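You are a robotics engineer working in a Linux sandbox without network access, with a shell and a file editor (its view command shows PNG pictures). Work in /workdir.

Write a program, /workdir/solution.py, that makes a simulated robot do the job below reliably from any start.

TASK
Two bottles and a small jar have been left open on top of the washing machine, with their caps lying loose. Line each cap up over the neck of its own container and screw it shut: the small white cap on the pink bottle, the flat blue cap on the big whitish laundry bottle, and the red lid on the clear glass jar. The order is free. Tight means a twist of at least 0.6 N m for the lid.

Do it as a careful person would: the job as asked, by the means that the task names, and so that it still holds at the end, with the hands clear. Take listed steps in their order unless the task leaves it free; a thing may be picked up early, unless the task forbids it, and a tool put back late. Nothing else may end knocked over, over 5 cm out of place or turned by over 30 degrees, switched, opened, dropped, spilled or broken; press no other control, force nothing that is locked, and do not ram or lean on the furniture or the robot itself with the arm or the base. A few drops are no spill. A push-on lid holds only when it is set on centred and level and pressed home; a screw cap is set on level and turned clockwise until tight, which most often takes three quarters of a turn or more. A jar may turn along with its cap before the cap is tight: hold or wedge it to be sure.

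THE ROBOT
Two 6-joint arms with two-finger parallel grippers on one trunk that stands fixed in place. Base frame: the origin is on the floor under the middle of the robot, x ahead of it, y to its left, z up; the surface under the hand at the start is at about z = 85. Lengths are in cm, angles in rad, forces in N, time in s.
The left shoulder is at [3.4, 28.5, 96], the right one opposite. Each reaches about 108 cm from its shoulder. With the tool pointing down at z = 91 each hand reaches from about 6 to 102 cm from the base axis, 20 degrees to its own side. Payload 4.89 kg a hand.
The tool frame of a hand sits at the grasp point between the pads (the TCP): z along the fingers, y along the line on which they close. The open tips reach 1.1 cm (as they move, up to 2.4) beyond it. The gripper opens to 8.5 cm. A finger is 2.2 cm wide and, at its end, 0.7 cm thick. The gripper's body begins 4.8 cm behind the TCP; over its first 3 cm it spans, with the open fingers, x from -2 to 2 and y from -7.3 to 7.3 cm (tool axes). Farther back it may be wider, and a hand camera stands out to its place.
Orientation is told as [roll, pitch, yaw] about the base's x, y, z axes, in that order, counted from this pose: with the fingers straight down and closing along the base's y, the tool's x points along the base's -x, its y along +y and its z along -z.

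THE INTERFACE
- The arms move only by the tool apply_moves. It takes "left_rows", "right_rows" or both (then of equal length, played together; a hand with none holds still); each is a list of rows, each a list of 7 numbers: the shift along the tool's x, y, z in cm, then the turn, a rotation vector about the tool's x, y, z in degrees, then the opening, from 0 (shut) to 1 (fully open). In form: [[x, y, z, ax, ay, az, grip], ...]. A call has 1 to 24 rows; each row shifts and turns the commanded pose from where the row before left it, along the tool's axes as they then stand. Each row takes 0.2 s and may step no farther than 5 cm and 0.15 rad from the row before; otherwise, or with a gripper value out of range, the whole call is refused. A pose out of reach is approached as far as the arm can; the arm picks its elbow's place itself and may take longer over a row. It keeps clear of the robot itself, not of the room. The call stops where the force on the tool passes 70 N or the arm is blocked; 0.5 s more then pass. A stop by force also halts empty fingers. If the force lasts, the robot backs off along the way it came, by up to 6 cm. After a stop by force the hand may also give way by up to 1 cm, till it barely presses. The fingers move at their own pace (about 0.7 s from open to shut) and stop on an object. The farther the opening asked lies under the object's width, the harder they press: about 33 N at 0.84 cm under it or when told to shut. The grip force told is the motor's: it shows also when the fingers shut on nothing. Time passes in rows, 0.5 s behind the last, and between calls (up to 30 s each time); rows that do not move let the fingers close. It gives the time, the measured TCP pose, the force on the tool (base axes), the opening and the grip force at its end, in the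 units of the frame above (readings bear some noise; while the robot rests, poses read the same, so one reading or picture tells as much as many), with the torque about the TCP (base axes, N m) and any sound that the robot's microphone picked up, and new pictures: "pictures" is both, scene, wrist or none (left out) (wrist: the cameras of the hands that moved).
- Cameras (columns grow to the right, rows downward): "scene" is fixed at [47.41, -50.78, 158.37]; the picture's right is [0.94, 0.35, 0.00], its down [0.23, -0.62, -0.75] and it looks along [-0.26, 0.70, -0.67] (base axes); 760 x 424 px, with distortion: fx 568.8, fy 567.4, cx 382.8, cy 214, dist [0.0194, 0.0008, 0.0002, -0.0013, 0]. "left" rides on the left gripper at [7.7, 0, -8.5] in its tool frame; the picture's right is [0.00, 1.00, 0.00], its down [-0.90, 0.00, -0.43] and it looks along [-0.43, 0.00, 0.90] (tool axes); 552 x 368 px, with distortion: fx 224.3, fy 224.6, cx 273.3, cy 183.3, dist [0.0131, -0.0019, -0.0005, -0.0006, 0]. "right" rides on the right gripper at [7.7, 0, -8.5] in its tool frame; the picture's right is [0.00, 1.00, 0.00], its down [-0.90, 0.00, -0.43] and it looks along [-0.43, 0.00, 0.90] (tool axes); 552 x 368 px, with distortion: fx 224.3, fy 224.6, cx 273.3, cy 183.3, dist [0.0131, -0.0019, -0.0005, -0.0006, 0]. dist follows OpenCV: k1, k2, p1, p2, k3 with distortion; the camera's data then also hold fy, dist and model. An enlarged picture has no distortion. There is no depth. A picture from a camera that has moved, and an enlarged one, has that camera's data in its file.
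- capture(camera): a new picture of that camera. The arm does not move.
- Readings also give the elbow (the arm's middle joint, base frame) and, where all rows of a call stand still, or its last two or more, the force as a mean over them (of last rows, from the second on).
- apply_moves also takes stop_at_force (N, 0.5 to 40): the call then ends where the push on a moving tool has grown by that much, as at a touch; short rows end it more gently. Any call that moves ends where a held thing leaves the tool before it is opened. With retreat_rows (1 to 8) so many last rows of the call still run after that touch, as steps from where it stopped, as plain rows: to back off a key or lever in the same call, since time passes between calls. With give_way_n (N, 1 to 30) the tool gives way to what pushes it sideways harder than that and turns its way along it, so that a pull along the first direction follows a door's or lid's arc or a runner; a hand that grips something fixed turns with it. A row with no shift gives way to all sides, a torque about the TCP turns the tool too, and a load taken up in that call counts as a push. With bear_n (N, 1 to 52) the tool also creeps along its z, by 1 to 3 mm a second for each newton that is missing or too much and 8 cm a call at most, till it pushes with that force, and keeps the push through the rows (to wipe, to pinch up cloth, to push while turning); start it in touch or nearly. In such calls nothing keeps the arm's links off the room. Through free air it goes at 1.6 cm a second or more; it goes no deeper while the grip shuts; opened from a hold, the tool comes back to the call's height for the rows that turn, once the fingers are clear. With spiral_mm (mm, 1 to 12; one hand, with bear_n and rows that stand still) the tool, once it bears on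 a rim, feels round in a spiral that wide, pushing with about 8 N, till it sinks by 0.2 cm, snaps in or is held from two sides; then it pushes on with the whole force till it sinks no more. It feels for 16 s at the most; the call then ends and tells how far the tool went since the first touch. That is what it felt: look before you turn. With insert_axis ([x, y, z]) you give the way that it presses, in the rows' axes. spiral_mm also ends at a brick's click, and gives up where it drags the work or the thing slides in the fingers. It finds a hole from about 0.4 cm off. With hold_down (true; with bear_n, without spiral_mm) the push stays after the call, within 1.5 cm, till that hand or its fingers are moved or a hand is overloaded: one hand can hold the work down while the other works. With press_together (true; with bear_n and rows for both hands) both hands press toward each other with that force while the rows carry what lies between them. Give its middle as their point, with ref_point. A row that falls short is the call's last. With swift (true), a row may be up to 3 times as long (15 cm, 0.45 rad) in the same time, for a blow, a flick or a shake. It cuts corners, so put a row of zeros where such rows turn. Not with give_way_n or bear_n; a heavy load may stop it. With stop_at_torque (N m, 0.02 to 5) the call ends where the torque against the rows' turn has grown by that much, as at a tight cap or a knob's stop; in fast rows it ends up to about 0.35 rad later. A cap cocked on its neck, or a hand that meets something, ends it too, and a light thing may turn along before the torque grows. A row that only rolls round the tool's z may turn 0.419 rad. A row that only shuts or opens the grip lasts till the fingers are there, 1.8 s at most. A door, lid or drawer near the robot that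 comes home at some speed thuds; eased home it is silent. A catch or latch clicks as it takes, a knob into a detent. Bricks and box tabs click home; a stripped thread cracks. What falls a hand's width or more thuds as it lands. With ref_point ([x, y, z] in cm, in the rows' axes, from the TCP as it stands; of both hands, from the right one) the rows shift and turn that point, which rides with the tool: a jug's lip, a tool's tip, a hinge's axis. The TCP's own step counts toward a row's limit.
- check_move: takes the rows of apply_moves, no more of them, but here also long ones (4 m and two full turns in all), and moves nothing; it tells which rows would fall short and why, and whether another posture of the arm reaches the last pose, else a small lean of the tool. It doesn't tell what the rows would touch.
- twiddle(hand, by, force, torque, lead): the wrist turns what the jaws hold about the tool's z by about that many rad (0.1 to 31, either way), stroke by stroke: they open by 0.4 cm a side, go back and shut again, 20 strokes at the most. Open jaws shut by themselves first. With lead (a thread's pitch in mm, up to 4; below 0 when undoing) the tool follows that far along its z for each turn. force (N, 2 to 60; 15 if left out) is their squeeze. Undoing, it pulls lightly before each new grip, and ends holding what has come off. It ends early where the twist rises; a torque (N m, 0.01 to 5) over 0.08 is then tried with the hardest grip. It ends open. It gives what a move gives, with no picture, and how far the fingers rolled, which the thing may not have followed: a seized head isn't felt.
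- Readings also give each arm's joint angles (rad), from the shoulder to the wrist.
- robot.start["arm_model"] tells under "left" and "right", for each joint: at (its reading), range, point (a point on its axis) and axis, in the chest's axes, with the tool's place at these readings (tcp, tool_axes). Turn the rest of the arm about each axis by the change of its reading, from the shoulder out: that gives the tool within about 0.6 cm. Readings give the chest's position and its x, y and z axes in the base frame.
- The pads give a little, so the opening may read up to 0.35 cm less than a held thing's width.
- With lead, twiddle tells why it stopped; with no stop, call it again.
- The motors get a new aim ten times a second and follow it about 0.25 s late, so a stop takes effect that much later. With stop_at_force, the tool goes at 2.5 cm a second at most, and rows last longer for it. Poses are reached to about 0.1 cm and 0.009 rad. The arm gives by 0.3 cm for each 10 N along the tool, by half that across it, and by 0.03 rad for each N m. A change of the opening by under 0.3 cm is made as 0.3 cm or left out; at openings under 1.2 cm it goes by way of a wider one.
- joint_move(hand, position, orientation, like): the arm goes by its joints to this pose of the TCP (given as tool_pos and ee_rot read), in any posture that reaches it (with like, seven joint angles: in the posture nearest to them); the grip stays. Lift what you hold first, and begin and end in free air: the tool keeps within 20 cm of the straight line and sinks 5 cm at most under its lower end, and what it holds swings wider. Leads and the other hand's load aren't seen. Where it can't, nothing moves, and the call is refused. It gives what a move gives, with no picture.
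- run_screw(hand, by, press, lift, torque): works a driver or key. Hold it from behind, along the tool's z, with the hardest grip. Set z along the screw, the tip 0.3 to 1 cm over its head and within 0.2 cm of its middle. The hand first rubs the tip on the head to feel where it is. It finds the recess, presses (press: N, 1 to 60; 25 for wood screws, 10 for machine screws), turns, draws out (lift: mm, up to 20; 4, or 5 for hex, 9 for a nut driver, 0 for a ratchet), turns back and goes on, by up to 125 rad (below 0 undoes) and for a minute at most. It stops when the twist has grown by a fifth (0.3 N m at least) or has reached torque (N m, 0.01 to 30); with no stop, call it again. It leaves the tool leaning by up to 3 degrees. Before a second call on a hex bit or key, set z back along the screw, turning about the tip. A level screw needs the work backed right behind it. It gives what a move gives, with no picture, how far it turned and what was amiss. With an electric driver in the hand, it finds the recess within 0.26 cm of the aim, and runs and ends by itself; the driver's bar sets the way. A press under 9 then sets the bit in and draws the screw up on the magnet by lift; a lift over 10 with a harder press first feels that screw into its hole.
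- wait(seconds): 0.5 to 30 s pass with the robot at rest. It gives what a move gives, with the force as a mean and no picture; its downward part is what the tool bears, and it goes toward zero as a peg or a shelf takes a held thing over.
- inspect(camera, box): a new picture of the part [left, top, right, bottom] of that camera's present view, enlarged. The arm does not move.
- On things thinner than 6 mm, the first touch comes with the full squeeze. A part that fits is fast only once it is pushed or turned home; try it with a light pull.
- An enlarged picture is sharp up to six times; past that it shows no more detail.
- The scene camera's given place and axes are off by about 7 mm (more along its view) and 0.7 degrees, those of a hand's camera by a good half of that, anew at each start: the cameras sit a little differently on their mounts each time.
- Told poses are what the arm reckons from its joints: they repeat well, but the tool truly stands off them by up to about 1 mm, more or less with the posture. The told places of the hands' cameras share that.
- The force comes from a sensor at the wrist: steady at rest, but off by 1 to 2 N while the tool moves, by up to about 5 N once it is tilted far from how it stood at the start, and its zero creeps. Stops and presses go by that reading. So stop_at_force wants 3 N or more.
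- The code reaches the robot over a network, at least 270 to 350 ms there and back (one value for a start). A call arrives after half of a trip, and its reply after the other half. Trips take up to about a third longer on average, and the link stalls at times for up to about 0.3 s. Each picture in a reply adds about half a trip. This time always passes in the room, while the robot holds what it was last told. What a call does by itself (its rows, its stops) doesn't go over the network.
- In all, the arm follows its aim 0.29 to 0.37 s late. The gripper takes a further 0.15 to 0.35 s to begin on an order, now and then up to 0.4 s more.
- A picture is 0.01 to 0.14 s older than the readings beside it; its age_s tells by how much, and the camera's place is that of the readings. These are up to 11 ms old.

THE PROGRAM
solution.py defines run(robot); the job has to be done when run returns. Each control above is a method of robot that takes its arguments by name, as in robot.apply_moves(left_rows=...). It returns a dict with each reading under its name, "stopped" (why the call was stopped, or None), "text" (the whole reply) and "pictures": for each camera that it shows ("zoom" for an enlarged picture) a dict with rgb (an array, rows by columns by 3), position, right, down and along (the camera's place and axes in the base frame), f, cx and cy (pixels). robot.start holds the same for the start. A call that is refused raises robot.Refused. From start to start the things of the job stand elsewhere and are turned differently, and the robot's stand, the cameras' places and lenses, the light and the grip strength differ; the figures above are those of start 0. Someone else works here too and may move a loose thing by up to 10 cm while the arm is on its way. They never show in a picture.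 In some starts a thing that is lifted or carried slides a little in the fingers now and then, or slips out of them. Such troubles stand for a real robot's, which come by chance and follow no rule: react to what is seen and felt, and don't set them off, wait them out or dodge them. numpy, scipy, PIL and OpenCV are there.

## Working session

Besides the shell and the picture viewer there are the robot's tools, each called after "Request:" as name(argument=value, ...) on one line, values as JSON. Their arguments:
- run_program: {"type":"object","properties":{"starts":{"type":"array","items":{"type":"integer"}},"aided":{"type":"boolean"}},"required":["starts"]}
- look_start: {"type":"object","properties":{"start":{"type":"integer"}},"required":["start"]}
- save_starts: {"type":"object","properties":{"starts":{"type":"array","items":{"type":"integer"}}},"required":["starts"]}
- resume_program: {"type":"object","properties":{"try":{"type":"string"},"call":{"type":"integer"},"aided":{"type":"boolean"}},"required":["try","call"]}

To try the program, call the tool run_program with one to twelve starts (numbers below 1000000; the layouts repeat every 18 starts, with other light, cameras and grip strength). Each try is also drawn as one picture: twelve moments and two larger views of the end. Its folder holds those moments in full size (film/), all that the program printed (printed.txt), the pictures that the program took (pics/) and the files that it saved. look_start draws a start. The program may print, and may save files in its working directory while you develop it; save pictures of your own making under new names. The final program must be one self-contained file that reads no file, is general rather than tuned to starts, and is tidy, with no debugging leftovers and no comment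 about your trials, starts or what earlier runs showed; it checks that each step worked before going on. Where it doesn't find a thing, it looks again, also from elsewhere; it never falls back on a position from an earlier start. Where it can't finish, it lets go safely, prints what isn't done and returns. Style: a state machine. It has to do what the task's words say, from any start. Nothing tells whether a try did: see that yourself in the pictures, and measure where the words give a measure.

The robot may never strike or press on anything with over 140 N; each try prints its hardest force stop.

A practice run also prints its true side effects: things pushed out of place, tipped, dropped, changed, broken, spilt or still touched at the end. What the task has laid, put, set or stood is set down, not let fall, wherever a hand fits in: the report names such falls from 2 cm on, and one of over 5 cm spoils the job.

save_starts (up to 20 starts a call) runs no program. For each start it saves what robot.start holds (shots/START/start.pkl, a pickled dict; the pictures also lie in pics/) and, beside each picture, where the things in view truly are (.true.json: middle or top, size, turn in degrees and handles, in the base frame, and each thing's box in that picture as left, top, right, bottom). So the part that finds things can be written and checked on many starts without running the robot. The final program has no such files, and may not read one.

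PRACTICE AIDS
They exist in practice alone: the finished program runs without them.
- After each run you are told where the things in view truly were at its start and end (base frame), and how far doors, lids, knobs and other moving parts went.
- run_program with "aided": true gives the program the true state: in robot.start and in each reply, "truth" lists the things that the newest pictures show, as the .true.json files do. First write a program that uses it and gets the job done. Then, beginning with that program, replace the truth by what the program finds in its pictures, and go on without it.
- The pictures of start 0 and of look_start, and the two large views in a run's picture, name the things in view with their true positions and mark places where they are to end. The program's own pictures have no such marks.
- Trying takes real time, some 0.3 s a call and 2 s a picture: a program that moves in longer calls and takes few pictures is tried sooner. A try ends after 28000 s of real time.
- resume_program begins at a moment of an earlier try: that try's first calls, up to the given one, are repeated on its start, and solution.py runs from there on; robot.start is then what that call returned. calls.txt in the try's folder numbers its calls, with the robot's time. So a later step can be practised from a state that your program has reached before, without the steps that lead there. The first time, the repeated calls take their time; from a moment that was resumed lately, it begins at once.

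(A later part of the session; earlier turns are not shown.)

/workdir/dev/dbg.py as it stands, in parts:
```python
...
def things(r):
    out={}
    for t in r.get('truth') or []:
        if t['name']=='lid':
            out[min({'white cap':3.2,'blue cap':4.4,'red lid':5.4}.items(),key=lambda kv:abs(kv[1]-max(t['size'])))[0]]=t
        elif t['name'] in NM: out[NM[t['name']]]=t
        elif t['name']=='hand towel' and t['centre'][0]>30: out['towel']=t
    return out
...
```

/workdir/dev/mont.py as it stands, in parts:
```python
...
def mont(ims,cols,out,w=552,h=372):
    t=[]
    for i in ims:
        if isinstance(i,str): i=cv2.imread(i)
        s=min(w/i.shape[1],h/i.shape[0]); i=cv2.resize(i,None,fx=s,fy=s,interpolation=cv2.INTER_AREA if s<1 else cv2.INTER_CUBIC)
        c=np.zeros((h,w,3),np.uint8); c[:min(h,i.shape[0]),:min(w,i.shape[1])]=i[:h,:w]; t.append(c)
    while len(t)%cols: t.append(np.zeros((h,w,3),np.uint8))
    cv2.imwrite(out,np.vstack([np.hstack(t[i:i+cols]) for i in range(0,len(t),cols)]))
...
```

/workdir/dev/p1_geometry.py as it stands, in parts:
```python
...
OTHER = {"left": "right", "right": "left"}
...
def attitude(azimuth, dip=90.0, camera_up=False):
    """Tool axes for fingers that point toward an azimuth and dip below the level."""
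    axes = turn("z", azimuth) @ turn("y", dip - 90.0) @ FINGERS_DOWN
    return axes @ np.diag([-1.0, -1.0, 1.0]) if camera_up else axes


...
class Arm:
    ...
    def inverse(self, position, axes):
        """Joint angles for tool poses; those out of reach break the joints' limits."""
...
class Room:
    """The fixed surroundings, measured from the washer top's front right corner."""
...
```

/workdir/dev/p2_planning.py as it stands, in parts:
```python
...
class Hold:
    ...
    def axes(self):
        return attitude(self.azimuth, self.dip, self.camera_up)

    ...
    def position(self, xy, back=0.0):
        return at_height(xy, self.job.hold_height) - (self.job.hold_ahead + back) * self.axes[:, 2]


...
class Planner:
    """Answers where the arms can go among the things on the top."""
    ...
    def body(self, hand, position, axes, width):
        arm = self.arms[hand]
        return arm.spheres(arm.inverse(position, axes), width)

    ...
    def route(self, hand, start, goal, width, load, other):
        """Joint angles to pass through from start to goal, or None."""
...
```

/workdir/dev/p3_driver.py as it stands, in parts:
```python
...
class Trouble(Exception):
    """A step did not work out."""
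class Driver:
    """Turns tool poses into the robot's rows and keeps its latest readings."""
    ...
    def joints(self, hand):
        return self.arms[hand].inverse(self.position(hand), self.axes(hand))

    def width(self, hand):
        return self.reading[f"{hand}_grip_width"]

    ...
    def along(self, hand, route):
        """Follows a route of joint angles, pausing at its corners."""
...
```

Request:
run_program(starts=[15,10,4,3], aided=true)

```text
start 15: the program ran to its end; ended at 38 s after 23 calls; force stops 0; side effects: none; picture: runs/009_start15/film.png
truly, at the start (base frame, cm): polish remover bottle middle [42.9, 29.7, 92.4], turned 135.0 degrees; laundry liquid bottle middle [52.1, -8.7, 94.9], turned 24.0 degrees; blend jar middle [46.6, 7.6, 88.0], turned -11.0 degrees; fabric rinse bottle middle [67.4, 35.8, 141.2], turned -91.0 degrees; stain soak bottle middle [66.7, -17.8, 139.7], turned -82.0 degrees; wash powder box middle [67.9, 17.9, 140.5], turned -89.0 degrees; hand towel middle [61.5, 63.3, 115.2], its own corners [[51.1, 62.0, 103.3], [72.0, 61.3, 104.3], [70.9, 65.2, 103.7], [50.6, 63.9, 104.8]], 8% lying open; lid middle [38.0, 17.9, 85.8], turned -90.0 degrees; wash powder box middle [67.9, -0.6, 140.5], turned -89.0 degrees; lid middle [37.0, -10.1, 85.6], turned -90.0 degrees; stain soak bottle middle [66.9, -27.8, 139.7], turned -85.0 degrees; lid middle [38.0, 2.9, 85.8], turned -90.0 degrees; washing machine soap drawer middle [33.7, 35.5, 77.0], slid to 0.0 (shut 0.0, open 20.0)
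truly, at the end (base frame, cm): polish remover bottle middle [42.9, 29.7, 92.4], turned 135.0 degrees; laundry liquid bottle middle [52.1, -8.7, 94.9], turned 24.0 degrees; blend jar middle [46.6, 7.6, 88.0], turned -11.0 degrees; stain soak bottle middle [66.7, -17.8, 139.7], turned -82.0 degrees; hand towel middle [61.5, 63.3, 115.2], its own corners [[51.1, 62.0, 103.3], [72.0, 61.3, 104.3], [70.9, 65.2, 103.7], [50.6, 63.9, 104.8]], 8% lying open; stain soak bottle middle [66.9, -27.8, 139.7], turned -85.0 degrees; fabric rinse bottle middle [67.4, 35.8, 141.2], turned -91.0 degrees; lid middle [37.0, -10.1, 85.6], turned -90.0 degrees; hand towel middle [3.5, 63.3, 115.2], its own corners [[-7.7, 61.7, 104.1], [13.1, 61.9, 103.8], [13.8, 64.7, 104.1], [-6.1, 64.7, 103.9]], 8% lying open; lid middle [38.0, 17.9, 85.8], turned -90.0 degrees; wash powder box middle [67.9, -0.6, 140.5], turned -89.0 degrees; wash powder box middle [67.9, 17.9, 140.5], turned -89.0 degrees; lid middle [38.0, 2.9, 85.8], turned -90.0 degrees; used towel middle [49.1, -44.1, 85.3], its own corners [[32.2, -29.7, 85.3], [34.6, -59.8, 85.4], [65.0, -58.0, 85.3], [62.5, -27.8, 85.4]], 100% lying open
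truly, parts that move: washing machine soap drawer slides from 0 (shut) to 200 (open) mm: 0 at the start, 0 to 0 on the way, 0 at the end; washing machine program dial turns from 0 (shut) to 315 (open) degrees: 0 at the start, 0 to 0 on the way, 0 at the end
time 37.2

start 10: the program ran to its end; ended at 36 s after 23 calls; force stops 0; side effects: none; picture: runs/009_start10/film.png
truly, at the start (base frame, cm): polish remover bottle middle [64.8, 20.1, 92.4], turned -20.0 degrees; laundry liquid bottle middle [59.2, -10.9, 94.9], turned 30.0 degrees; blend jar middle [61.5, 11.1, 88.0], turned -172.0 degrees; stain soak bottle middle [66.7, -22.8, 139.7], turned -82.0 degrees; stain soak bottle middle [66.9, -32.8, 139.7], turned -85.0 degrees; wash powder box middle [67.9, -5.6, 140.5], turned -89.0 degrees; wash powder box middle [67.9, 12.9, 140.5], turned -89.0 degrees; hand towel middle [61.5, 58.3, 115.2], its own corners [[51.1, 57.0, 103.3], [72.0, 56.3, 104.3], [70.9, 60.2, 103.7], [50.6, 58.9, 104.8]], 8% lying open; lid middle [40.8, -10.0, 85.6], turned -90.0 degrees; lid middle [41.8, 18.0, 85.8], turned -90.0 degrees; dosing cup middle [70.0, -8.0, 88.0], turned -90.0 degrees; washing machine plug middle [83.8, -12.0, 97.0], turned -90.0 degrees; lid middle [41.8, 3.0, 85.8], turned -90.0 degrees; used towel middle [49.1, -49.1, 85.3], its own corners [[32.2, -34.7, 85.3], [34.6, -64.8, 85.4], [65.0, -63.0, 85.3], [62.5, -32.8, 85.4]], 100% lying open; washing machine cord middle [82.7, -10.9, 86.7]
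truly, at the end (base frame, cm): polish remover bottle middle [64.8, 20.1, 92.4], turned -20.0 degrees; laundry liquid bottle middle [59.2, -10.9, 94.9], turned 30.0 degrees; blend jar middle [61.5, 11.1, 88.0], turned -172.0 degrees; hand towel middle [61.5, 58.3, 115.2], its own corners [[51.1, 57.0, 103.3], [72.0, 56.3, 104.3], [70.9, 60.2, 103.7], [50.6, 58.9, 104.8]], 8% lying open; stain soak bottle middle [66.7, -22.8, 139.7], turned -82.0 degrees; stain soak bottle middle [66.9, -32.8, 139.7], turned -85.0 degrees; hand towel middle [3.5, 58.3, 115.2], its own corners [[-7.7, 56.7, 104.1], [13.1, 56.9, 103.8], [13.8, 59.7, 104.1], [-6.1, 59.7, 103.9]], 8% lying open; lid middle [40.8, -10.0, 85.6], turned -90.0 degrees; wash powder box middle [67.9, -5.6, 140.5], turned -89.0 degrees; lid middle [41.8, 18.0, 85.8], turned -90.0 degrees; lid middle [41.8, 3.0, 85.8], turned -90.0 degrees
truly, parts that move: washing machine soap drawer slides from 0 (shut) to 200 (open) mm: 0 at the start, 0 to 0 on the way, 0 at the end; washing machine program dial turns from 0 (shut) to 315 (open) degrees: 0 at the start, 0 to 0 on the way, 0 at the end
time 35.0

start 4: the program ran to its end; ended at 37 s after 23 calls; force stops 0; side effects: none; picture: runs/009_start4/film.png
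truly, at the start (base frame, cm): polish remover bottle middle [46.4, 22.4, 92.4], turned 28.0 degrees; laundry liquid bottle middle [60.3, -1.9, 94.9], turned 68.0 degrees; blend jar middle [59.9, 13.9, 88.0], turned -147.0 degrees; hand towel middle [61.5, 53.3, 115.2], its own corners [[51.1, 52.0, 103.3], [72.0, 51.3, 104.3], [70.9, 55.2, 103.7], [50.6, 53.9, 104.8]], 8% lying open; wash powder box middle [67.9, -10.6, 140.5], turned -89.0 degrees; stain soak bottle middle [66.7, -27.8, 139.7], turned -82.0 degrees; lid middle [46.3, -15.0, 85.6], turned -90.0 degrees; lid middle [47.3, -2.0, 85.8], turned -90.0 degrees; lid middle [47.3, 13.0, 85.8], turned -90.0 degrees
truly, at the end (base frame, cm): polish remover bottle middle [46.4, 22.4, 92.4], turned 28.0 degrees; laundry liquid bottle middle [60.3, -1.9, 94.9], turned 68.0 degrees; blend jar middle [59.9, 13.9, 88.0], turned -147.0 degrees; hand towel middle [61.5, 53.3, 115.2], its own corners [[51.1, 52.0, 103.3], [72.0, 51.3, 104.3], [70.9, 55.2, 103.7], [50.6, 53.9, 104.8]], 8% lying open; stain soak bottle middle [66.7, -27.8, 139.7], turned -82.0 degrees; lid middle [46.3, -15.0, 85.6], turned -90.0 degrees; wash powder box middle [67.9, -10.6, 140.5], turned -89.0 degrees; lid middle [47.3, -2.0, 85.8], turned -90.0 degrees
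truly, parts that move: washing machine soap drawer slides from 0 (shut) to 200 (open) mm: 0 at the start, 0 to 0 on the way, 0 at the end; washing machine program dial turns from 0 (shut) to 315 (open) degrees: 0 at the start, 0 to 0 on the way, 0 at the end
time 36.1

start 3: the program ran to its end; ended at 35 s after 23 calls; force stops 0; side effects: none; picture: runs/009_start3/film.png
truly, at the start (base frame, cm): polish remover bottle middle [50.1, 18.6, 92.4], turned -158.0 degrees; laundry liquid bottle middle [60.7, 4.7, 94.9], turned 177.0 degrees; blend jar middle [59.1, 16.8, 88.0], turned -70.0 degrees; hand towel middle [61.5, 53.3, 115.2], its own corners [[51.1, 52.0, 103.3], [72.0, 51.3, 104.3], [70.9, 55.2, 103.7], [50.6, 53.9, 104.8]], 8% lying open; wash powder box middle [67.9, -10.6, 140.5], turned -89.0 degrees; stain soak bottle middle [66.7, -27.8, 139.7], turned -82.0 degrees; lid middle [37.0, -11.2, 85.6], turned -90.0 degrees; wash powder box middle [67.9, 7.9, 140.5], turned -89.0 degrees; lid middle [38.0, 1.8, 85.8], turned -90.0 degrees; lid middle [38.0, 16.8, 85.8], turned -90.0 degrees; dosing cup middle [70.0, -13.0, 88.0], turned -90.0 degrees; washing machine plug middle [83.8, -17.0, 97.0], turned -90.0 degrees
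truly, at the end (base frame, cm): polish remover bottle middle [50.1, 18.6, 92.4], turned -158.0 degrees; laundry liquid bottle middle [60.7, 4.7, 94.9], turned 177.0 degrees; blend jar middle [59.1, 16.8, 88.0], turned -70.0 degrees; hand towel middle [61.5, 53.3, 115.2], its own corners [[51.1, 52.0, 103.3], [72.0, 51.3, 104.3], [70.9, 55.2, 103.7], [50.6, 53.9, 104.8]], 8% lying open; stain soak bottle middle [66.7, -27.8, 139.7], turned -82.0 degrees; hand towel middle [3.5, 53.3, 115.2], its own corners [[-7.7, 51.7, 104.1], [13.1, 51.9, 103.8], [13.8, 54.7, 104.1], [-6.1, 54.7, 103.9]], 8% lying open; lid middle [37.0, -11.2, 85.6], turned -90.0 degrees; wash powder box middle [67.9, -10.6, 140.5], turned -89.0 degrees; lid middle [38.0, 16.8, 85.8], turned -90.0 degrees; lid middle [38.0, 1.8, 85.8], turned -90.0 degrees
truly, parts that move: washing machine soap drawer slides from 0 (shut) to 200 (open) mm: 0 at the start, 0 to 0 on the way, 0 at the end; washing machine program dial turns from 0 (shut) to 315 (open) degrees: 0 at the start, 0 to 0 on the way, 0 at the end
time 34.9
```

```bash
cd /workdir; ls runs; ls -la runs/*start15/ runs/*start15/pics | head -70
```

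```text
002_start0
003_start0
004_start0
005_start5
006_start5
007_start5
008_start5
009_start10
009_start15
009_start3
009_start4
runs/009_start15/:
total 11696
drwxr-xr-x  4 agent agent     4096 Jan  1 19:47 .
drwxr-xr-x 13 agent agent     4096 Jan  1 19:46 ..
-rw-r--r--  1 agent agent      436 Jan  1  1970 calls.txt
drwxr-xr-x  2 agent agent     4096 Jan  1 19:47 film
-rw-r--r--  1 agent agent  1142176 Jan  1  1970 film.png
drwxr-xr-x  2 agent agent     4096 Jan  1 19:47 pics
-rw-r--r--  1 agent agent       10 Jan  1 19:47 printed.txt
-rw-r--r--  1 agent agent    34473 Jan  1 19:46 solution.py
-rw-r--r--  1 agent agent 10771892 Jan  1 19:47 survey.pkl

runs/009_start15/pics:
total 4276
drwxr-xr-x 2 agent agent   4096 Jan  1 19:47 .
drwxr-xr-x 4 agent agent   4096 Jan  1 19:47 ..
-rw-r--r-- 1 agent agent    275 Jan  1  1970 000_left.json
-rw-r--r-- 1 agent agent 232678 Jan  1  1970 000_left.png
-rw-r--r-- 1 agent agent    272 Jan  1  1970 000_right.json
-rw-r--r-- 1 agent agent 262291 Jan  1  1970 000_right.png
-rw-r--r-- 1 agent agent    274 Jan  1  1970 000_scene.json
-rw-r--r-- 1 agent agent 369710 Jan  1  1970 000_scene.png
-rw-r--r-- 1 agent agent    276 Jan  1  1970 004_left.json
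-rw-r--r-- 1 agent agent 235397 Jan  1  1970 004_left.png
-rw-r--r-- 1 agent agent    273 Jan  1  1970 006_left.json
-rw-r--r-- 1 agent agent 237273 Jan  1  1970 006_left.png
-rw-r--r-- 1 agent agent    195 Jan  1  1970 007_zoom.json
-rw-r--r-- 1 agent agent 200587 Jan  1  1970 007_zoom.png
-rw-r--r-- 1 agent agent    197 Jan  1  1970 008_zoom.json
-rw-r--r-- 1 agent agent 219154 Jan  1  1970 008_zoom.png
-rw-r--r-- 1 agent agent    195 Jan  1  1970 010_zoom.json
-rw-r--r-- 1 agent agent 213221 Jan  1  1970 010_zoom.png
-rw-r--r-- 1 agent agent    276 Jan  1  1970 012_left.json
-rw-r--r-- 1 agent agent 239478 Jan  1  1970 012_left.png
-rw-r--r-- 1 agent agent    275 Jan  1  1970 015_left.json
-rw-r--r-- 1 agent agent 256760 Jan  1  1970 015_left.png
-rw-r--r-- 1 agent agent    274 Jan  1  1970 017_right.json
-rw-r--r-- 1 agent agent 262486 Jan  1  1970 017_right.png
-rw-r--r-- 1 agent agent    271 Jan  1  1970 020_right.json
-rw-r--r-- 1 agent agent 261775 Jan  1  1970 020_right.png
-rw-r--r-- 1 agent agent    190 Jan  1  1970 021_zoom.json
-rw-r--r-- 1 agent agent 233727 Jan  1  1970 021_zoom.png
-rw-r--r-- 1 agent agent    196 Jan  1  1970 022_zoom.json
-rw-r--r-- 1 agent agent 250333 Jan  1  1970 022_zoom.png
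-rw-r--r-- 1 agent agent    194 Jan  1  1970 023_zoom.json
-rw-r--r-- 1 agent agent 249285 Jan  1  1970 023_zoom.png
-rw-r--r-- 1 agent agent    277 Jan  1  1970 026_right.json
-rw-r--r-- 1 agent agent 268888 Jan  1  1970 026_right.png
-rw-r--r-- 1 agent agent    272 Jan  1  1970 029_right.json
-rw-r--r-- 1 agent agent 272812 Jan  1  1970 029_right.png
```

```bash
cd /workdir && cat > dev/m4.py <<'E'
import pickle,sys,cv2
sys.path.insert(0,'dev'); from mont import mont
D=pickle.load(open(sys.argv[1],'rb'))
ims=[]
for s in D['shots']:
    im=s['pic']['rgb'][...,::-1].copy(); cv2.putText(im,s['hand']+' '+s['tag'],(5,20),0,.6,(0,0,255),2); ims.append(im)
mont(ims,4,'v/a.png',460,310)
E
python3 dev/m4.py runs/009_start15/survey.pkl; cat runs/009_start15/pics/004_left.json runs/009_start15/pics/007_zoom.json
```

```text
{"position": [42.65, 29.51, 124.45], "right": [0.9846, 0.1753, 0.0035], "down": [0.1568, -0.8895, 0.4292], "along": [0.0783, -0.422, -0.9033], "f": 224.3, "cx": 273.3, "cy": 183.3, "fy": 224.6, "dist": [0.0131, -0.0019, -0.0005, -0.0006, 0], "model": "radial", "age_s": 0.045}{"position": [34.37, 9.98, 122.45], "right": [-0.0014, 1.0, -0.0052], "down": [0.9021, 0.0035, 0.4314], "along": [0.4314, -0.0041, -0.9021], "f": 1036.2, "cx": 488.8, "cy": 559.5, "age_s": 0.044}
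```

View /workdir/v/a.png

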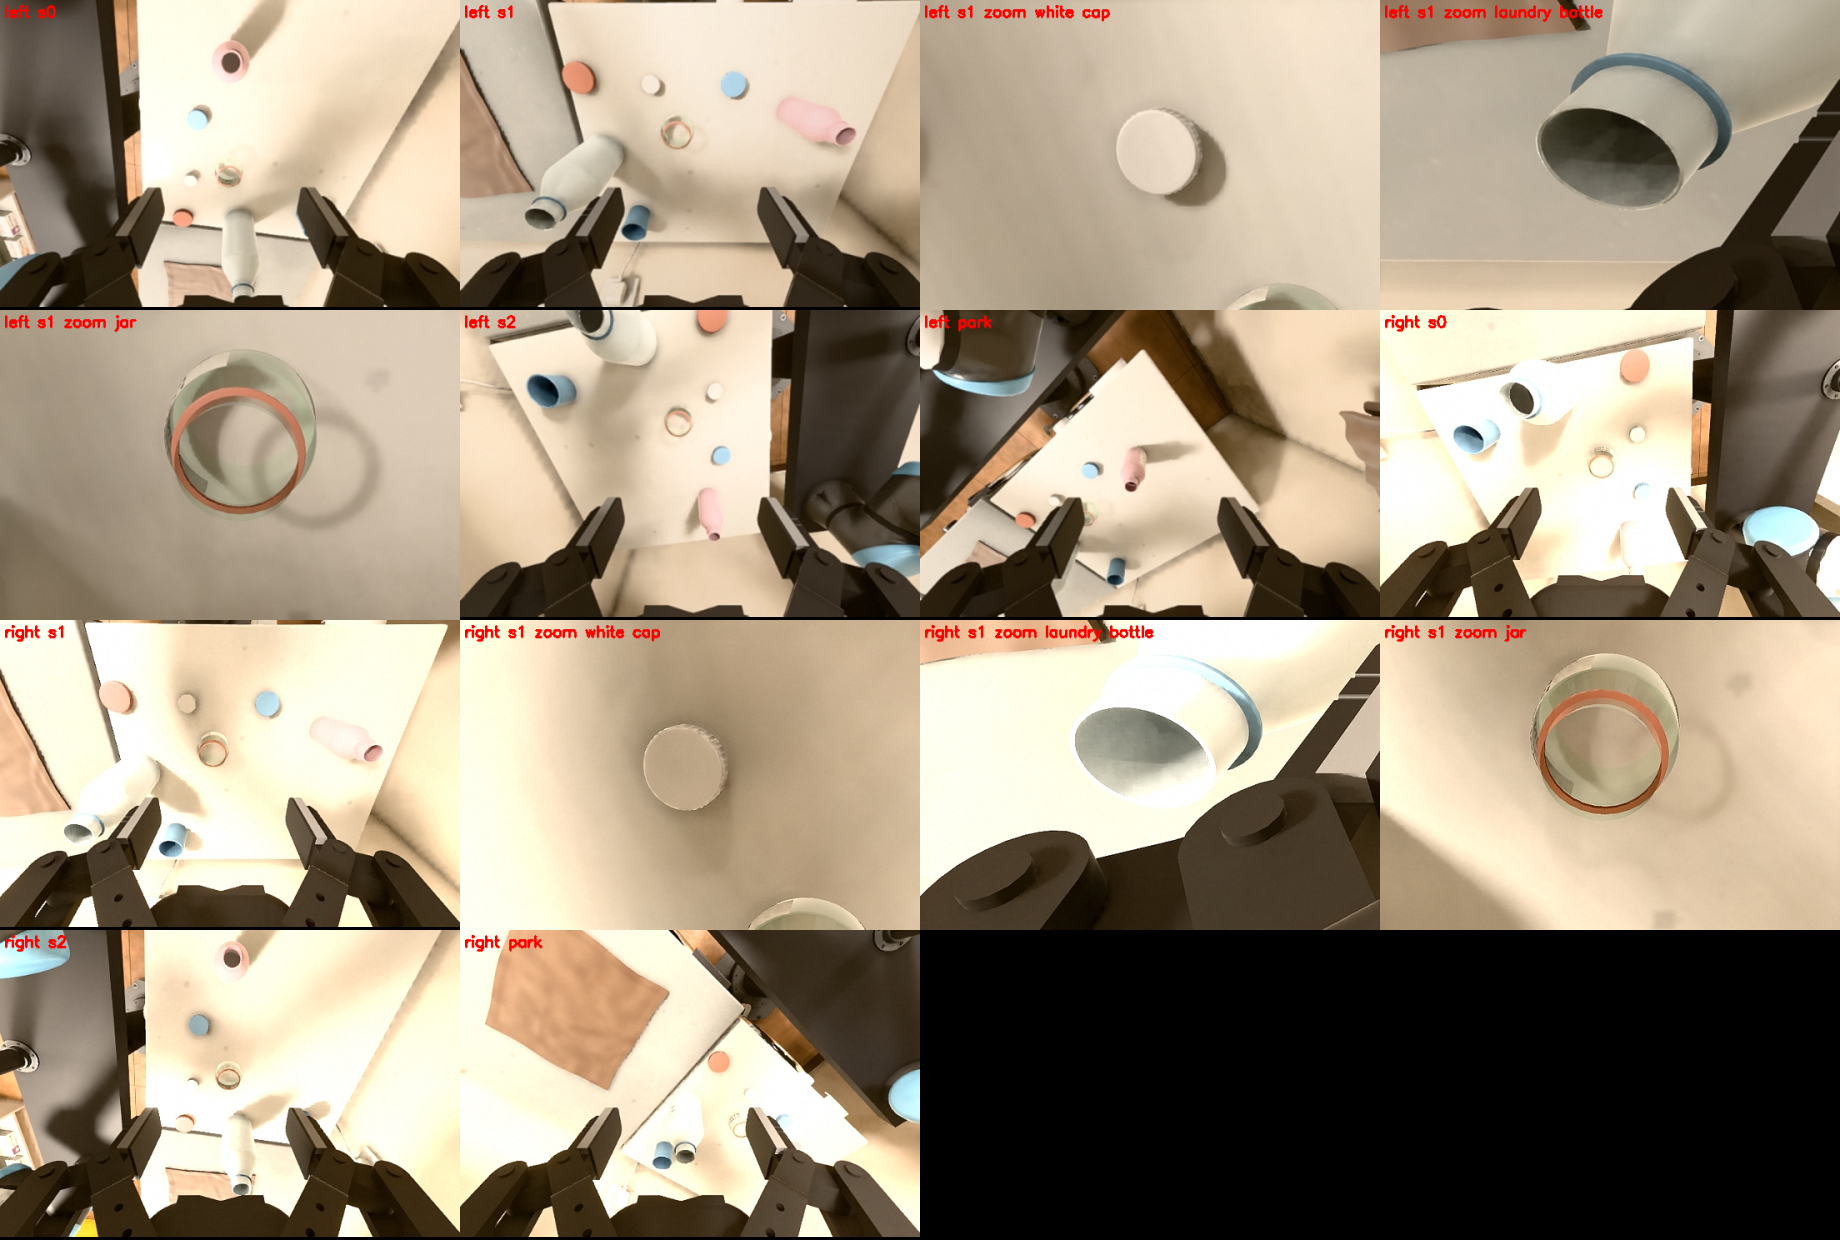

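```bash
cd /workdir && cat > dev/x3.py <<'E'

def run(robot):
    d=Driver(robot); T=things(robot.start)
    pl=Planner(d.arms,Room(np.array([24.,-20.])),{})
    out=[]
    def travel(h,p,R):
        r=pl.route(h,d.joints(h),d.arms[h].inverse(np.array(p,float),R),d.width(h),(),d.body(OTHER[h]))
        if r is None: raise Trouble('no route')
        d.along(h,r)
    def shot(h,tag):
        r=robot.capture(camera=h); pic=r['pictures'][h]; Tn=things(r); T.update(Tn)
        out.append(dict(tag=tag,hand=h,pic=pic,p=d.position(h),R=d.axes(h)))
        q=robot.inspect(camera=h,box=[106,0,446,226])['pictures']['zoom']
        out.append(dict(tag=tag+' wide',hand=h,pic=q,p=d.position(h),R=d.axes(h)))
        for n in Tn:
            if n=='towel': continue
            P=np.array(Tn[n]['centre'])+[0,0,Tn[n]['size'][2]/2-0.8]-pic['position']; z=P@pic['along']
            u=pic['cx']+pic['f']*(P@pic['right'])/z; v=pic['cy']+pic['f']*(P@pic['down'])/z
            b=max(31,pic['f']*4.5/z)
            if 30<u<520 and 20<v<300:
                q=robot.inspect(camera=h,box=[int(max(0,u-b)),int(max(0,v-b)),int(min(552,u+b)),int(min(368,v+b))])['pictures']['zoom']
                out.append(dict(tag=tag+' zoom '+n,name=n,hand=h,pic=q,p=d.position(h),R=d.axes(h)))
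    PARK={'left':([36,42,122],0),'right':([36,-24,122],0)}
    travel('right',PARK['right'][0],attitude(PARK['right'][1]))
    for h,sg in (('left',1),('right',-1)):
        for k,(p,yaw) in enumerate((([44,10+6*sg,124],-75*sg),([42,10,120],0),([44,10-6*sg,116],75*sg))):
            travel(h,p,attitude(yaw)); shot(h,f's{k}')
        if h=='left': travel(h,PARK[h][0],attitude(PARK[h][1]))
    pickle.dump(dict(shots=out,truth=T,start={k:v for k,v in robot.start.items() if k!='truth'}),open('survey.pkl','wb'))
E
cat dev/p1_geometry.py dev/p2_planning.py dev/p3_driver.py dev/dbg.py dev/x3.py > solution.py
```

```text
(no output)
```

Request:
run_program(starts=[15,10,2,8,12,17], aided=true)

```text
start 15: the program ran to its end; ended at 50 s after 53 calls; force stops 0; side effects: none; picture: runs/010_start15/film.png
truly, at the start (base frame, cm): polish remover bottle middle [42.9, 29.7, 92.4], turned 135.0 degrees; laundry liquid bottle middle [52.1, -8.7, 94.9], turned 24.0 degrees; blend jar middle [46.6, 7.6, 88.0], turned -11.0 degrees; fabric rinse bottle middle [67.4, 35.8, 141.2], turned -91.0 degrees; stain soak bottle middle [66.7, -17.8, 139.7], turned -82.0 degrees; wash powder box middle [67.9, 17.9, 140.5], turned -89.0 degrees; hand towel middle [61.5, 63.3, 115.2], its own corners [[51.1, 62.0, 103.3], [72.0, 61.3, 104.3], [70.9, 65.2, 103.7], [50.6, 63.9, 104.8]], 8% lying open; lid middle [38.0, 17.9, 85.8], turned -90.0 degrees; wash powder box middle [67.9, -0.6, 140.5], turned -89.0 degrees; lid middle [37.0, -10.1, 85.6], turned -90.0 degrees; stain soak bottle middle [66.9, -27.8, 139.7], turned -85.0 degrees; lid middle [38.0, 2.9, 85.8], turned -90.0 degrees; washing machine soap drawer middle [33.7, 35.5, 77.0], slid to 0.0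 (shut 0.0, open 20.0)
truly, at the end (base frame, cm): polish remover bottle middle [42.9, 29.7, 92.4], turned 135.0 degrees; laundry liquid bottle middle [52.1, -8.7, 94.9], turned 24.0 degrees; blend jar middle [46.6, 7.6, 88.0], turned -11.0 degrees; lid middle [38.0, 17.9, 85.8], turned -90.0 degrees; lid middle [38.0, 2.9, 85.8], turned -90.0 degrees; hand towel middle [61.5, 63.3, 115.2], its own corners [[51.1, 62.0, 103.3], [72.0, 61.3, 104.3], [70.9, 65.2, 103.7], [50.6, 63.9, 104.8]], 8% lying open; wash powder box middle [67.9, 17.9, 140.5], turned -89.0 degrees; fabric rinse bottle middle [67.4, 35.8, 141.2], turned -91.0 degrees; wash powder box middle [67.9, -0.6, 140.5], turned -89.0 degrees; hand towel middle [3.5, 63.3, 115.2], its own corners [[-7.7, 61.7, 104.1], [13.1, 61.9, 103.8], [13.8, 64.7, 104.1], [-6.1, 64.7, 103.9]], 8% lying open; lid middle [37.0, -10.1, 85.6], turned -90.0 degrees; dosing cup middle [70.0, -3.0, 88.0], turned -90.0 degrees; washing machine program dial middle [24.6, 17.5, 77.6], turned to 0.0 degrees (shut 0.0, open 315.0); washing machine soap drawer middle [33.7, 35.5, 77.0], slid to 0.0 (shut 0.0, open 20.0)
truly, parts that move: washing machine soap drawer slides from 0 (shut) to 200 (open) mm: 0 at the start, 0 to 0 on the way, 0 at the end; washing machine program dial turns from 0 (shut) to 315 (open) degrees: 0 at the start, 0 to 0 on the way, 0 at the end

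start 10: the program ran to its end; ended at 45 s after 54 calls; force stops 0; side effects: none; picture: runs/010_start10/film.png
truly, at the start (base frame, cm): polish remover bottle middle [64.8, 20.1, 92.4], turned -20.0 degrees; laundry liquid bottle middle [59.2, -10.9, 94.9], turned 30.0 degrees; blend jar middle [61.5, 11.1, 88.0], turned -172.0 degrees; stain soak bottle middle [66.7, -22.8, 139.7], turned -82.0 degrees; stain soak bottle middle [66.9, -32.8, 139.7], turned -85.0 degrees; wash powder box middle [67.9, -5.6, 140.5], turned -89.0 degrees; wash powder box middle [67.9, 12.9, 140.5], turned -89.0 degrees; hand towel middle [61.5, 58.3, 115.2], its own corners [[51.1, 57.0, 103.3], [72.0, 56.3, 104.3], [70.9, 60.2, 103.7], [50.6, 58.9, 104.8]], 8% lying open; lid middle [40.8, -10.0, 85.6], turned -90.0 degrees; lid middle [41.8, 18.0, 85.8], turned -90.0 degrees; dosing cup middle [70.0, -8.0, 88.0], turned -90.0 degrees; washing machine plug middle [83.8, -12.0, 97.0], turned -90.0 degrees; lid middle [41.8, 3.0, 85.8], turned -90.0 degrees; used towel middle [49.1, -49.1, 85.3], its own corners [[32.2, -34.7, 85.3], [34.6, -64.8, 85.4], [65.0, -63.0, 85.3], [62.5, -32.8, 85.4]], 100% lying open; washing machine cord middle [82.7, -10.9, 86.7]
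truly, at the end (base frame, cm): polish remover bottle middle [64.8, 20.1, 92.4], turned -20.0 degrees; laundry liquid bottle middle [59.2, -10.9, 94.9], turned 30.0 degrees; blend jar middle [61.5, 11.1, 88.0], turned -172.0 degrees; lid middle [41.8, 18.0, 85.8], turned -90.0 degrees; hand towel middle [61.5, 58.3, 115.2], its own corners [[51.1, 57.0, 103.3], [72.0, 56.3, 104.3], [70.9, 60.2, 103.7], [50.6, 58.9, 104.8]], 8% lying open; lid middle [41.8, 3.0, 85.8], turned -90.0 degrees; wash powder box middle [67.9, 12.9, 140.5], turned -89.0 degrees; hand towel middle [3.5, 58.3, 115.2], its own corners [[-7.7, 56.7, 104.1], [13.1, 56.9, 103.8], [13.8, 59.7, 104.1], [-6.1, 59.7, 103.9]], 8% lying open; lid middle [40.8, -10.0, 85.6], turned -90.0 degrees; wash powder box middle [67.9, -5.6, 140.5], turned -89.0 degrees; washing machine soap drawer middle [33.7, 30.5, 77.0], slid to 0.0 (shut 0.0, open 20.0); washing machine program dial middle [24.6, 12.5, 77.6], turned to 0.0 degrees (shut 0.0, open 315.0)
truly, parts that move: washing machine program dial turns from 0 (shut) to 315 (open) degrees: 0 at the start, 0 to 0 on the way, 0 at the end; washing machine soap drawer slides from 0 (shut) to 200 (open) mm: 0 at the start, 0 to 0 on the way, 0 at the end

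start 2: the program ran to its end; ended at 51 s after 56 calls; force stops 0; side effects: none; picture: runs/010_start2/film.png
truly, at the start (base frame, cm): polish remover bottle middle [61.5, 22.8, 92.4], turned -166.0 degrees; laundry liquid bottle middle [55.5, 0.1, 94.9], turned 180.0 degrees; blend jar middle [61.9, 10.0, 88.0], turned -165.0 degrees; fabric rinse bottle middle [67.4, 30.8, 141.2], turned -91.0 degrees; wash powder box middle [67.9, 12.9, 140.5], turned -89.0 degrees; fabric rinse bottle middle [67.3, 41.6, 141.2], turned -91.0 degrees; stain soak bottle middle [66.7, -22.8, 139.7], turned -82.0 degrees; wash powder box middle [67.9, -5.6, 140.5], turned -89.0 degrees; lid middle [47.3, -10.0, 85.6], turned -90.0 degrees; hand towel middle [61.5, 58.3, 115.2], its own corners [[51.1, 57.0, 103.3], [72.0, 56.3, 104.3], [70.9, 60.2, 103.7], [50.6, 58.9, 104.8]], 8% lying open; stain soak bottle middle [66.9, -32.8, 139.7], turned -85.0 degrees; fabric rinse bottle middle [67.5, 52.5, 141.2], turned -92.0 degrees; lid middle [48.3, 18.0, 85.8], turned -90.0 degrees; lid middle [48.3, 3.0, 85.8], turned -90.0 degrees; dosing cup middle [70.0, -8.0, 88.0], turned -90.0 degrees; stain soak bottle middle [66.5, -43.6, 139.7], turned -79.0 degrees
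truly, at the end (base frame, cm): polish remover bottle middle [61.5, 22.8, 92.4], turned -166.0 degrees; laundry liquid bottle middle [55.5, 0.1, 94.9], turned 180.0 degrees; blend jar middle [61.9, 10.0, 88.0], turned -165.0 degrees; lid middle [48.3, 18.0, 85.8], turned -90.0 degrees; hand towel middle [61.5, 58.3, 115.2], its own corners [[51.1, 57.0, 103.3], [72.0, 56.3, 104.3], [70.9, 60.2, 103.7], [50.6, 58.9, 104.8]], 8% lying open; lid middle [48.3, 3.0, 85.8], turned -90.0 degrees; wash powder box middle [67.9, 12.9, 140.5], turned -89.0 degrees; fabric rinse bottle middle [67.3, 41.6, 141.2], turned -91.0 degrees; fabric rinse bottle middle [67.4, 30.8, 141.2], turned -91.0 degrees; hand towel middle [3.5, 58.3, 115.2], its own corners [[-7.7, 56.7, 104.1], [13.1, 56.9, 103.8], [13.8, 59.7, 104.1], [-6.1, 59.7, 103.9]], 8% lying open; fabric rinse bottle middle [67.5, 52.5, 141.2], turned -92.0 degrees; lid middle [47.3, -10.0, 85.6], turned -90.0 degrees; wash powder box middle [67.9, -5.6, 140.5], turned -89.0 degrees; washing machine soap drawer middle [33.7, 30.5, 77.0], slid to 0.0 (shut 0.0, open 20.0); washing machine program dial middle [24.6, 12.5, 77.6], turned to 0.0 degrees (shut 0.0, open 315.0)
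truly, parts that move: washing machine program dial turns from 0 (shut) to 315 (open) degrees: 0 at the start, 0 to 0 on the way, 0 at the end; washing machine soap drawer slides from 0 (shut) to 200 (open) mm: 0 at the start, 0 to 0 on the way, 0 at the end

start 8: the program ran to its end; ended at 48 s after 53 calls; force stops 0; side effects: none; picture: runs/010_start8/film.png
truly, at the start (base frame, cm): polish remover bottle middle [63.3, 7.7, 92.4], turned -76.0 degrees; laundry liquid bottle middle [53.6, -5.5, 94.9], turned 33.0 degrees; blend jar middle [65.0, -1.1, 88.0], turned 75.0 degrees; stain soak bottle middle [66.7, -27.8, 139.7], turned -82.0 degrees; wash powder box middle [67.9, -10.6, 140.5], turned -89.0 degrees; wash powder box middle [67.9, 7.9, 140.5], turned -89.0 degrees; hand towel middle [61.5, 53.3, 115.2], its own corners [[51.1, 52.0, 103.3], [72.0, 51.3, 104.3], [70.9, 55.2, 103.7], [50.6, 53.9, 104.8]], 8% lying open; lid middle [42.6, 13.0, 85.8], turned -90.0 degrees; lid middle [41.6, -15.0, 85.6], turned -90.0 degrees; dosing cup middle [70.0, -13.0, 88.0], turned -90.0 degrees; washing machine plug middle [83.8, -17.0, 97.0], turned -90.0 degrees; lid middle [42.6, -2.0, 85.8], turned -90.0 degrees
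truly, at the end (base frame, cm): polish remover bottle middle [63.3, 7.7, 92.4], turned -76.0 degrees; laundry liquid bottle middle [53.6, -5.5, 94.9], turned 33.0 degrees; blend jar middle [65.0, -1.1, 88.0], turned 75.0 degrees; hand towel middle [61.5, 53.3, 115.2], its own corners [[51.1, 52.0, 103.3], [72.0, 51.3, 104.3], [70.9, 55.2, 103.7], [50.6, 53.9, 104.8]], 8% lying open; lid middle [42.6, 13.0, 85.8], turned -90.0 degrees; lid middle [42.6, -2.0, 85.8], turned -90.0 degrees; hand towel middle [3.5, 53.3, 115.2], its own corners [[-7.7, 51.7, 104.1], [13.1, 51.9, 103.8], [13.8, 54.7, 104.1], [-6.1, 54.7, 103.9]], 8% lying open; wash powder box middle [67.9, 7.9, 140.5], turned -89.0 degrees; lid middle [41.6, -15.0, 85.6], turned -90.0 degrees; wash powder box middle [67.9, -10.6, 140.5], turned -89.0 degrees; washing machine program dial middle [24.6, 7.5, 77.6], turned to 0.0 degrees (shut 0.0, open 315.0)
truly, parts that move: washing machine program dial turns from 0 (shut) to 315 (open) degrees: 0 at the start, 0 to 0 on the way, 0 at the end; washing machine soap drawer slides from 0 (shut) to 200 (open) mm: 0 at the start, 0 to 0 on the way, 0 at the end

start 12: the program ran to its end; ended at 49 s after 53 calls; force stops 0; side effects: none; picture: runs/010_start12/film.png
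truly, at the start (base frame, cm): polish remover bottle middle [47.0, 31.7, 92.4], turned 117.0 degrees; laundry liquid bottle middle [53.1, 4.0, 94.9], turned 179.0 degrees; blend jar middle [57.1, 19.7, 88.0], turned -94.0 degrees; hand towel middle [66.5, 63.3, 115.2], its own corners [[56.1, 62.0, 103.3], [77.0, 61.3, 104.3], [75.9, 65.2, 103.7], [55.6, 63.9, 104.8]], 8% lying open; fabric rinse bottle middle [72.3, 46.6, 141.2], turned -91.0 degrees; fabric rinse bottle middle [72.4, 35.8, 141.2], turned -91.0 degrees; wash powder box middle [72.9, -0.6, 140.5], turned -89.0 degrees; stain soak bottle middle [71.7, -17.8, 139.7], turned -82.0 degrees; hand towel middle [8.5, 63.3, 115.2], its own corners [[-2.7, 61.7, 104.1], [18.1, 61.9, 103.8], [18.8, 64.7, 104.1], [-1.1, 64.7, 103.9]], 8% lying open; lid middle [33.9, -5.0, 85.6], turned -90.0 degrees; wash powder box middle [72.9, 17.9, 140.5], turned -89.0 degrees; lid middle [34.9, 8.0, 85.8], turned -90.0 degrees; lid middle [34.9, 23.0, 85.8], turned -90.0 degrees
truly, at the end (base frame, cm): polish remover bottle middle [47.0, 31.7, 92.4], turned 117.0 degrees; laundry liquid bottle middle [53.1, 4.0, 94.9], turned 179.0 degrees; blend jar middle [57.1, 19.7, 88.0], turned -94.0 degrees; lid middle [34.9, 23.0, 85.8], turned -90.0 degrees; lid middle [34.9, 8.0, 85.8], turned -90.0 degrees; hand towel middle [8.5, 63.3, 115.2], its own corners [[-2.7, 61.7, 104.1], [18.1, 61.9, 103.8], [18.8, 64.7, 104.1], [-1.1, 64.7, 103.9]], 8% lying open; hand towel middle [66.5, 63.3, 115.2], its own corners [[56.1, 62.0, 103.3], [77.0, 61.3, 104.3], [75.9, 65.2, 103.7], [55.6, 63.9, 104.8]], 8% lying open; wash powder box middle [72.9, 17.9, 140.5], turned -89.0 degrees; lid middle [33.9, -5.0, 85.6], turned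 -90.0 degrees; fabric rinse bottle middle [72.3, 46.6, 141.2], turned -91.0 degrees; fabric rinse bottle middle [72.4, 35.8, 141.2], turned -91.0 degrees; washing machine program dial middle [29.6, 17.5, 77.6], turned to 0.0 degrees (shut 0.0, open 315.0); wash powder box middle [72.9, -0.6, 140.5], turned -89.0 degrees; washing machine soap drawer middle [38.7, 35.5, 77.0], slid to 0.0 (shut 0.0, open 20.0)
truly, parts that move: washing machine program dial turns from 0 (shut) to 315 (open) degrees: 0 at the start, 0 to 0 on the way, 0 at the end; washing machine soap drawer slides from 0 (shut) to 200 (open) mm: 0 at the start, 0 to 0 on the way, 0 at the end

start 17: the program ran to its end; ended at 48 s after 53 calls; force stops 0; side effects: none; picture: runs/010_start17/film.png
truly, at the start (base frame, cm): polish remover bottle middle [63.2, 20.8, 92.4], turned -139.0 degrees; laundry liquid bottle middle [47.9, -6.7, 94.9], turned 142.0 degrees; blend jar middle [43.1, 4.3, 88.0], turned 83.0 degrees; stain soak bottle middle [66.7, -22.8, 139.7], turned -82.0 degrees; lid middle [37.0, -15.5, 85.6], turned -90.0 degrees; lid middle [38.0, 12.5, 85.8], turned -90.0 degrees; hand towel middle [61.5, 58.3, 115.2], its own corners [[51.1, 57.0, 103.3], [72.0, 56.3, 104.3], [70.9, 60.2, 103.7], [50.6, 58.9, 104.8]], 8% lying open; lid middle [38.0, -2.5, 85.8], turned -90.0 degrees; dosing cup middle [70.0, -8.0, 88.0], turned -90.0 degrees; washing machine plug middle [83.8, -12.0, 97.0], turned -90.0 degrees
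truly, at the end (base frame, cm): polish remover bottle middle [63.2, 20.8, 92.4], turned -139.0 degrees; laundry liquid bottle middle [47.9, -6.7, 94.9], turned 142.0 degrees; blend jar middle [43.1, 4.3, 88.0], turned 83.0 degrees; lid middle [38.0, 12.5, 85.8], turned -90.0 degrees; hand towel middle [61.5, 58.3, 115.2], its own corners [[51.1, 57.0, 103.3], [72.0, 56.3, 104.3], [70.9, 60.2, 103.7], [50.6, 58.9, 104.8]], 8% lying open; lid middle [38.0, -2.5, 85.8], turned -90.0 degrees; washing machine soap drawer middle [33.7, 30.5, 77.0], slid to 0.0 (shut 0.0, open 20.0); washing machine program dial middle [24.6, 12.5, 77.6], turned to 0.0 degrees (shut 0.0, open 315.0); lid middle [37.0, -15.5, 85.6], turned -90.0 degrees
truly, parts that move: washing machine program dial turns from 0 (shut) to 315 (open) degrees: 0 at the start, 0 to 0 on the way, 0 at the end; washing machine power button slides from 0 (shut) to 2 (open) mm: -0 at the start, -0 to -0 on the way, -0 at the end; washing machine soap drawer slides from 0 (shut) to 200 (open) mm: 0 at the start, 0 to 0 on the way, 0 at the end
```

```bash
cd /workdir; sed -i 's/mont(ims,4,.v.a.png.,460,310)/mont(ims[:int(sys.argv[2])],8,"v\/a.png",240,240)/; s/(5,20),0,.6/(5,25),0,.8/' dev/m4.py; python3 dev/m4.py runs/010_start2/survey.pkl 48
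```

```text
(no output)
```

View /workdir/v/a.png

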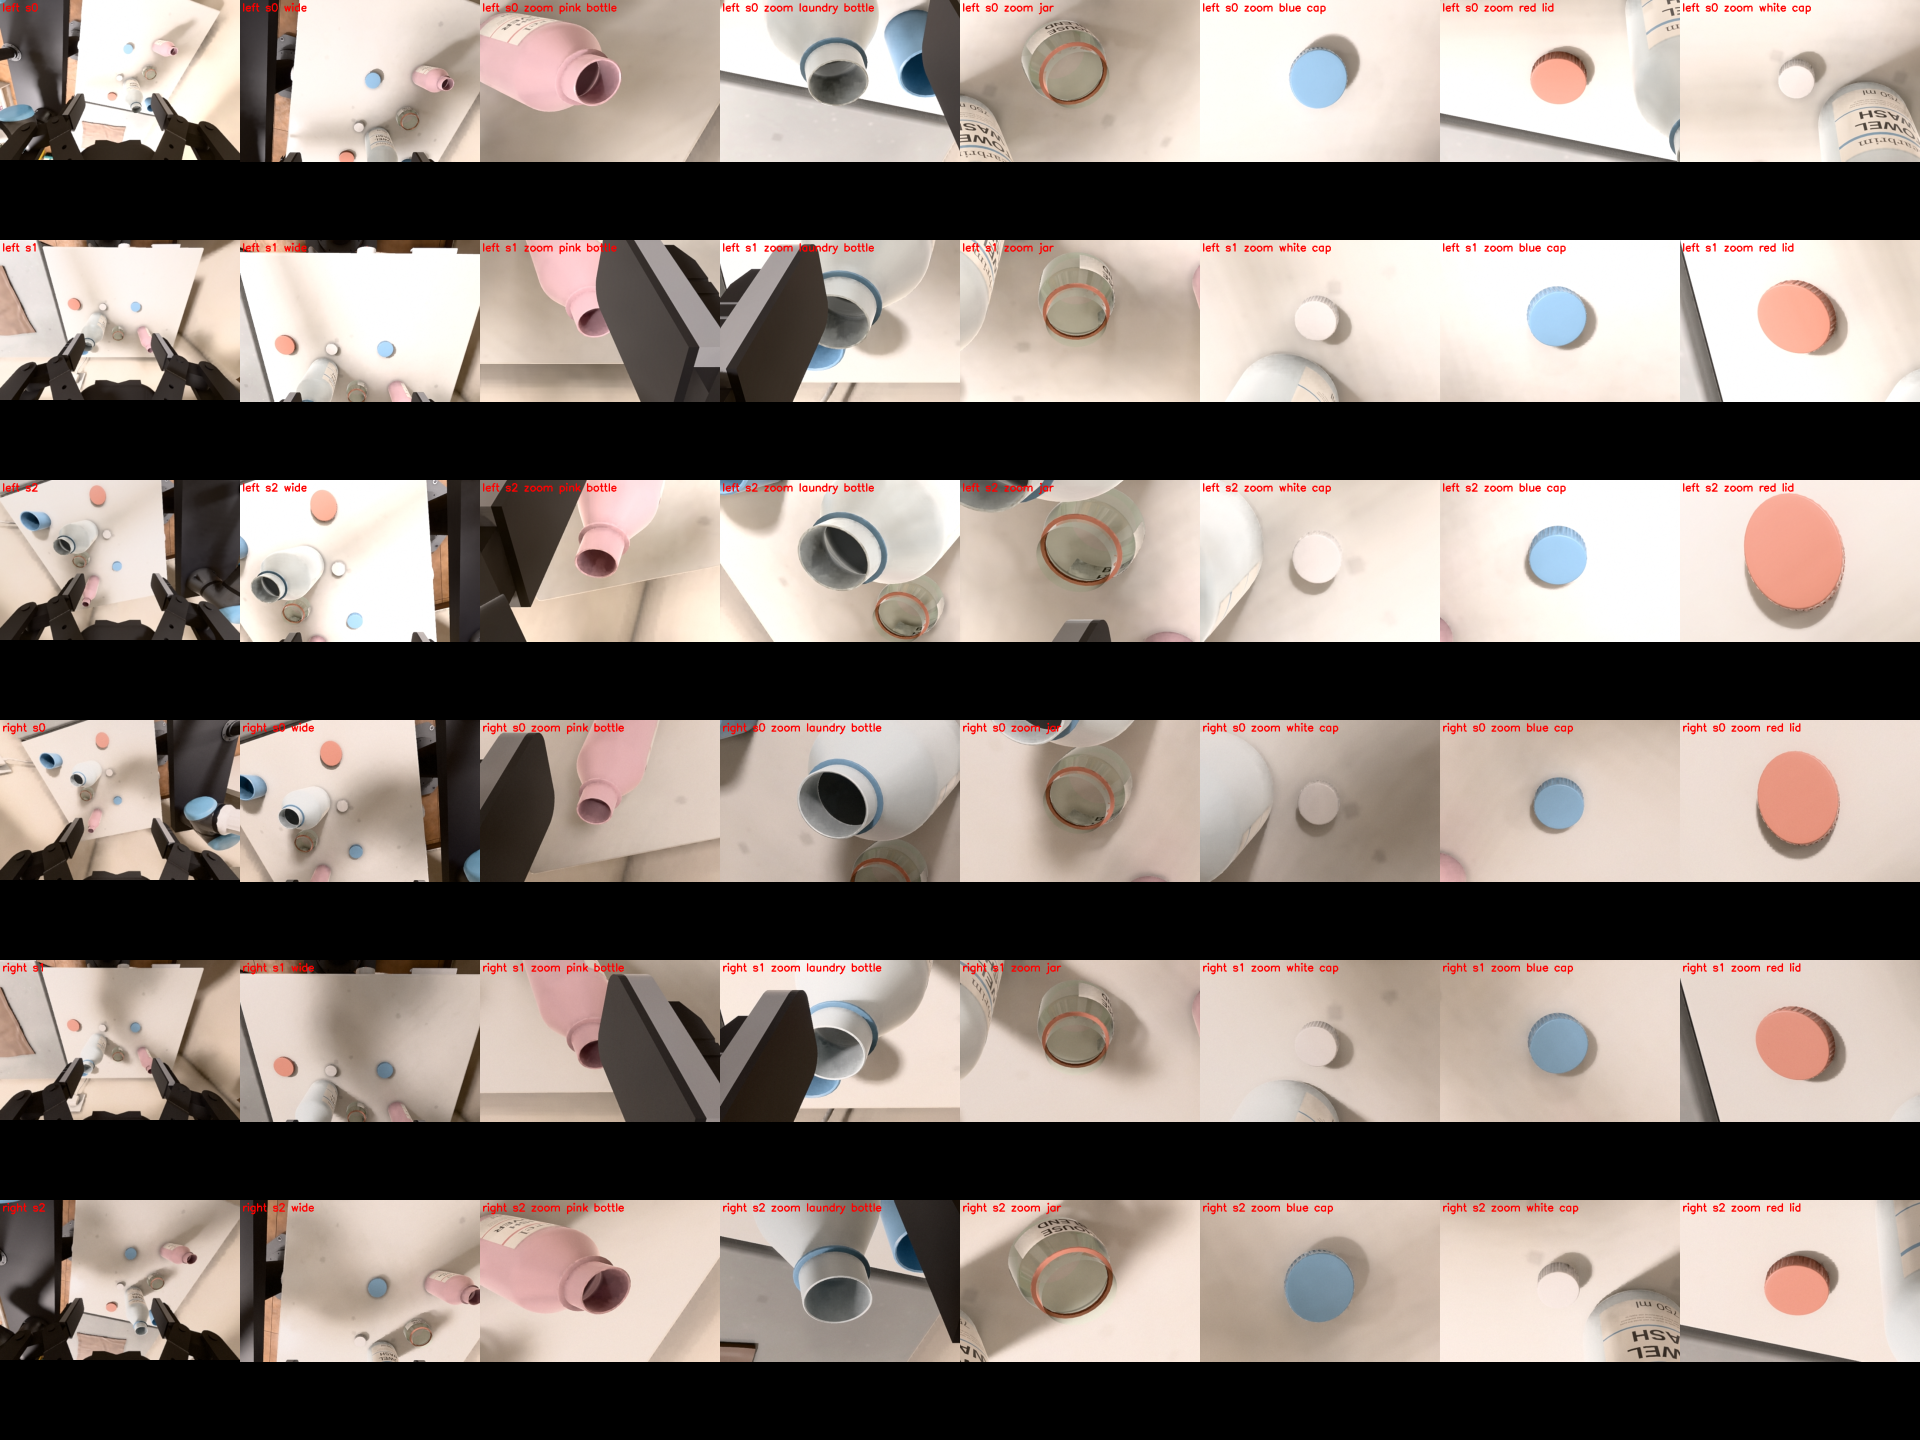

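```bash
cd /workdir && python3 - <<'E'
import pickle,sys,cv2
sys.path.insert(0,'dev'); from mont import mont
D=pickle.load(open('runs/010_start2/survey.pkl','rb'))
S={s['hand']+' '+s['tag']:s['pic']['rgb'][100:300,130:430,::-1] for s in D['shots']}
mont([S[k] for k in ('left s0 zoom pink bottle','left s2 zoom laundry bottle','left s2 zoom jar','right s2 zoom pink bottle','right s0 zoom laundry bottle','right s2 zoom jar')],3,'v/a.png',600,400)
E
```

```text
(no output)
```

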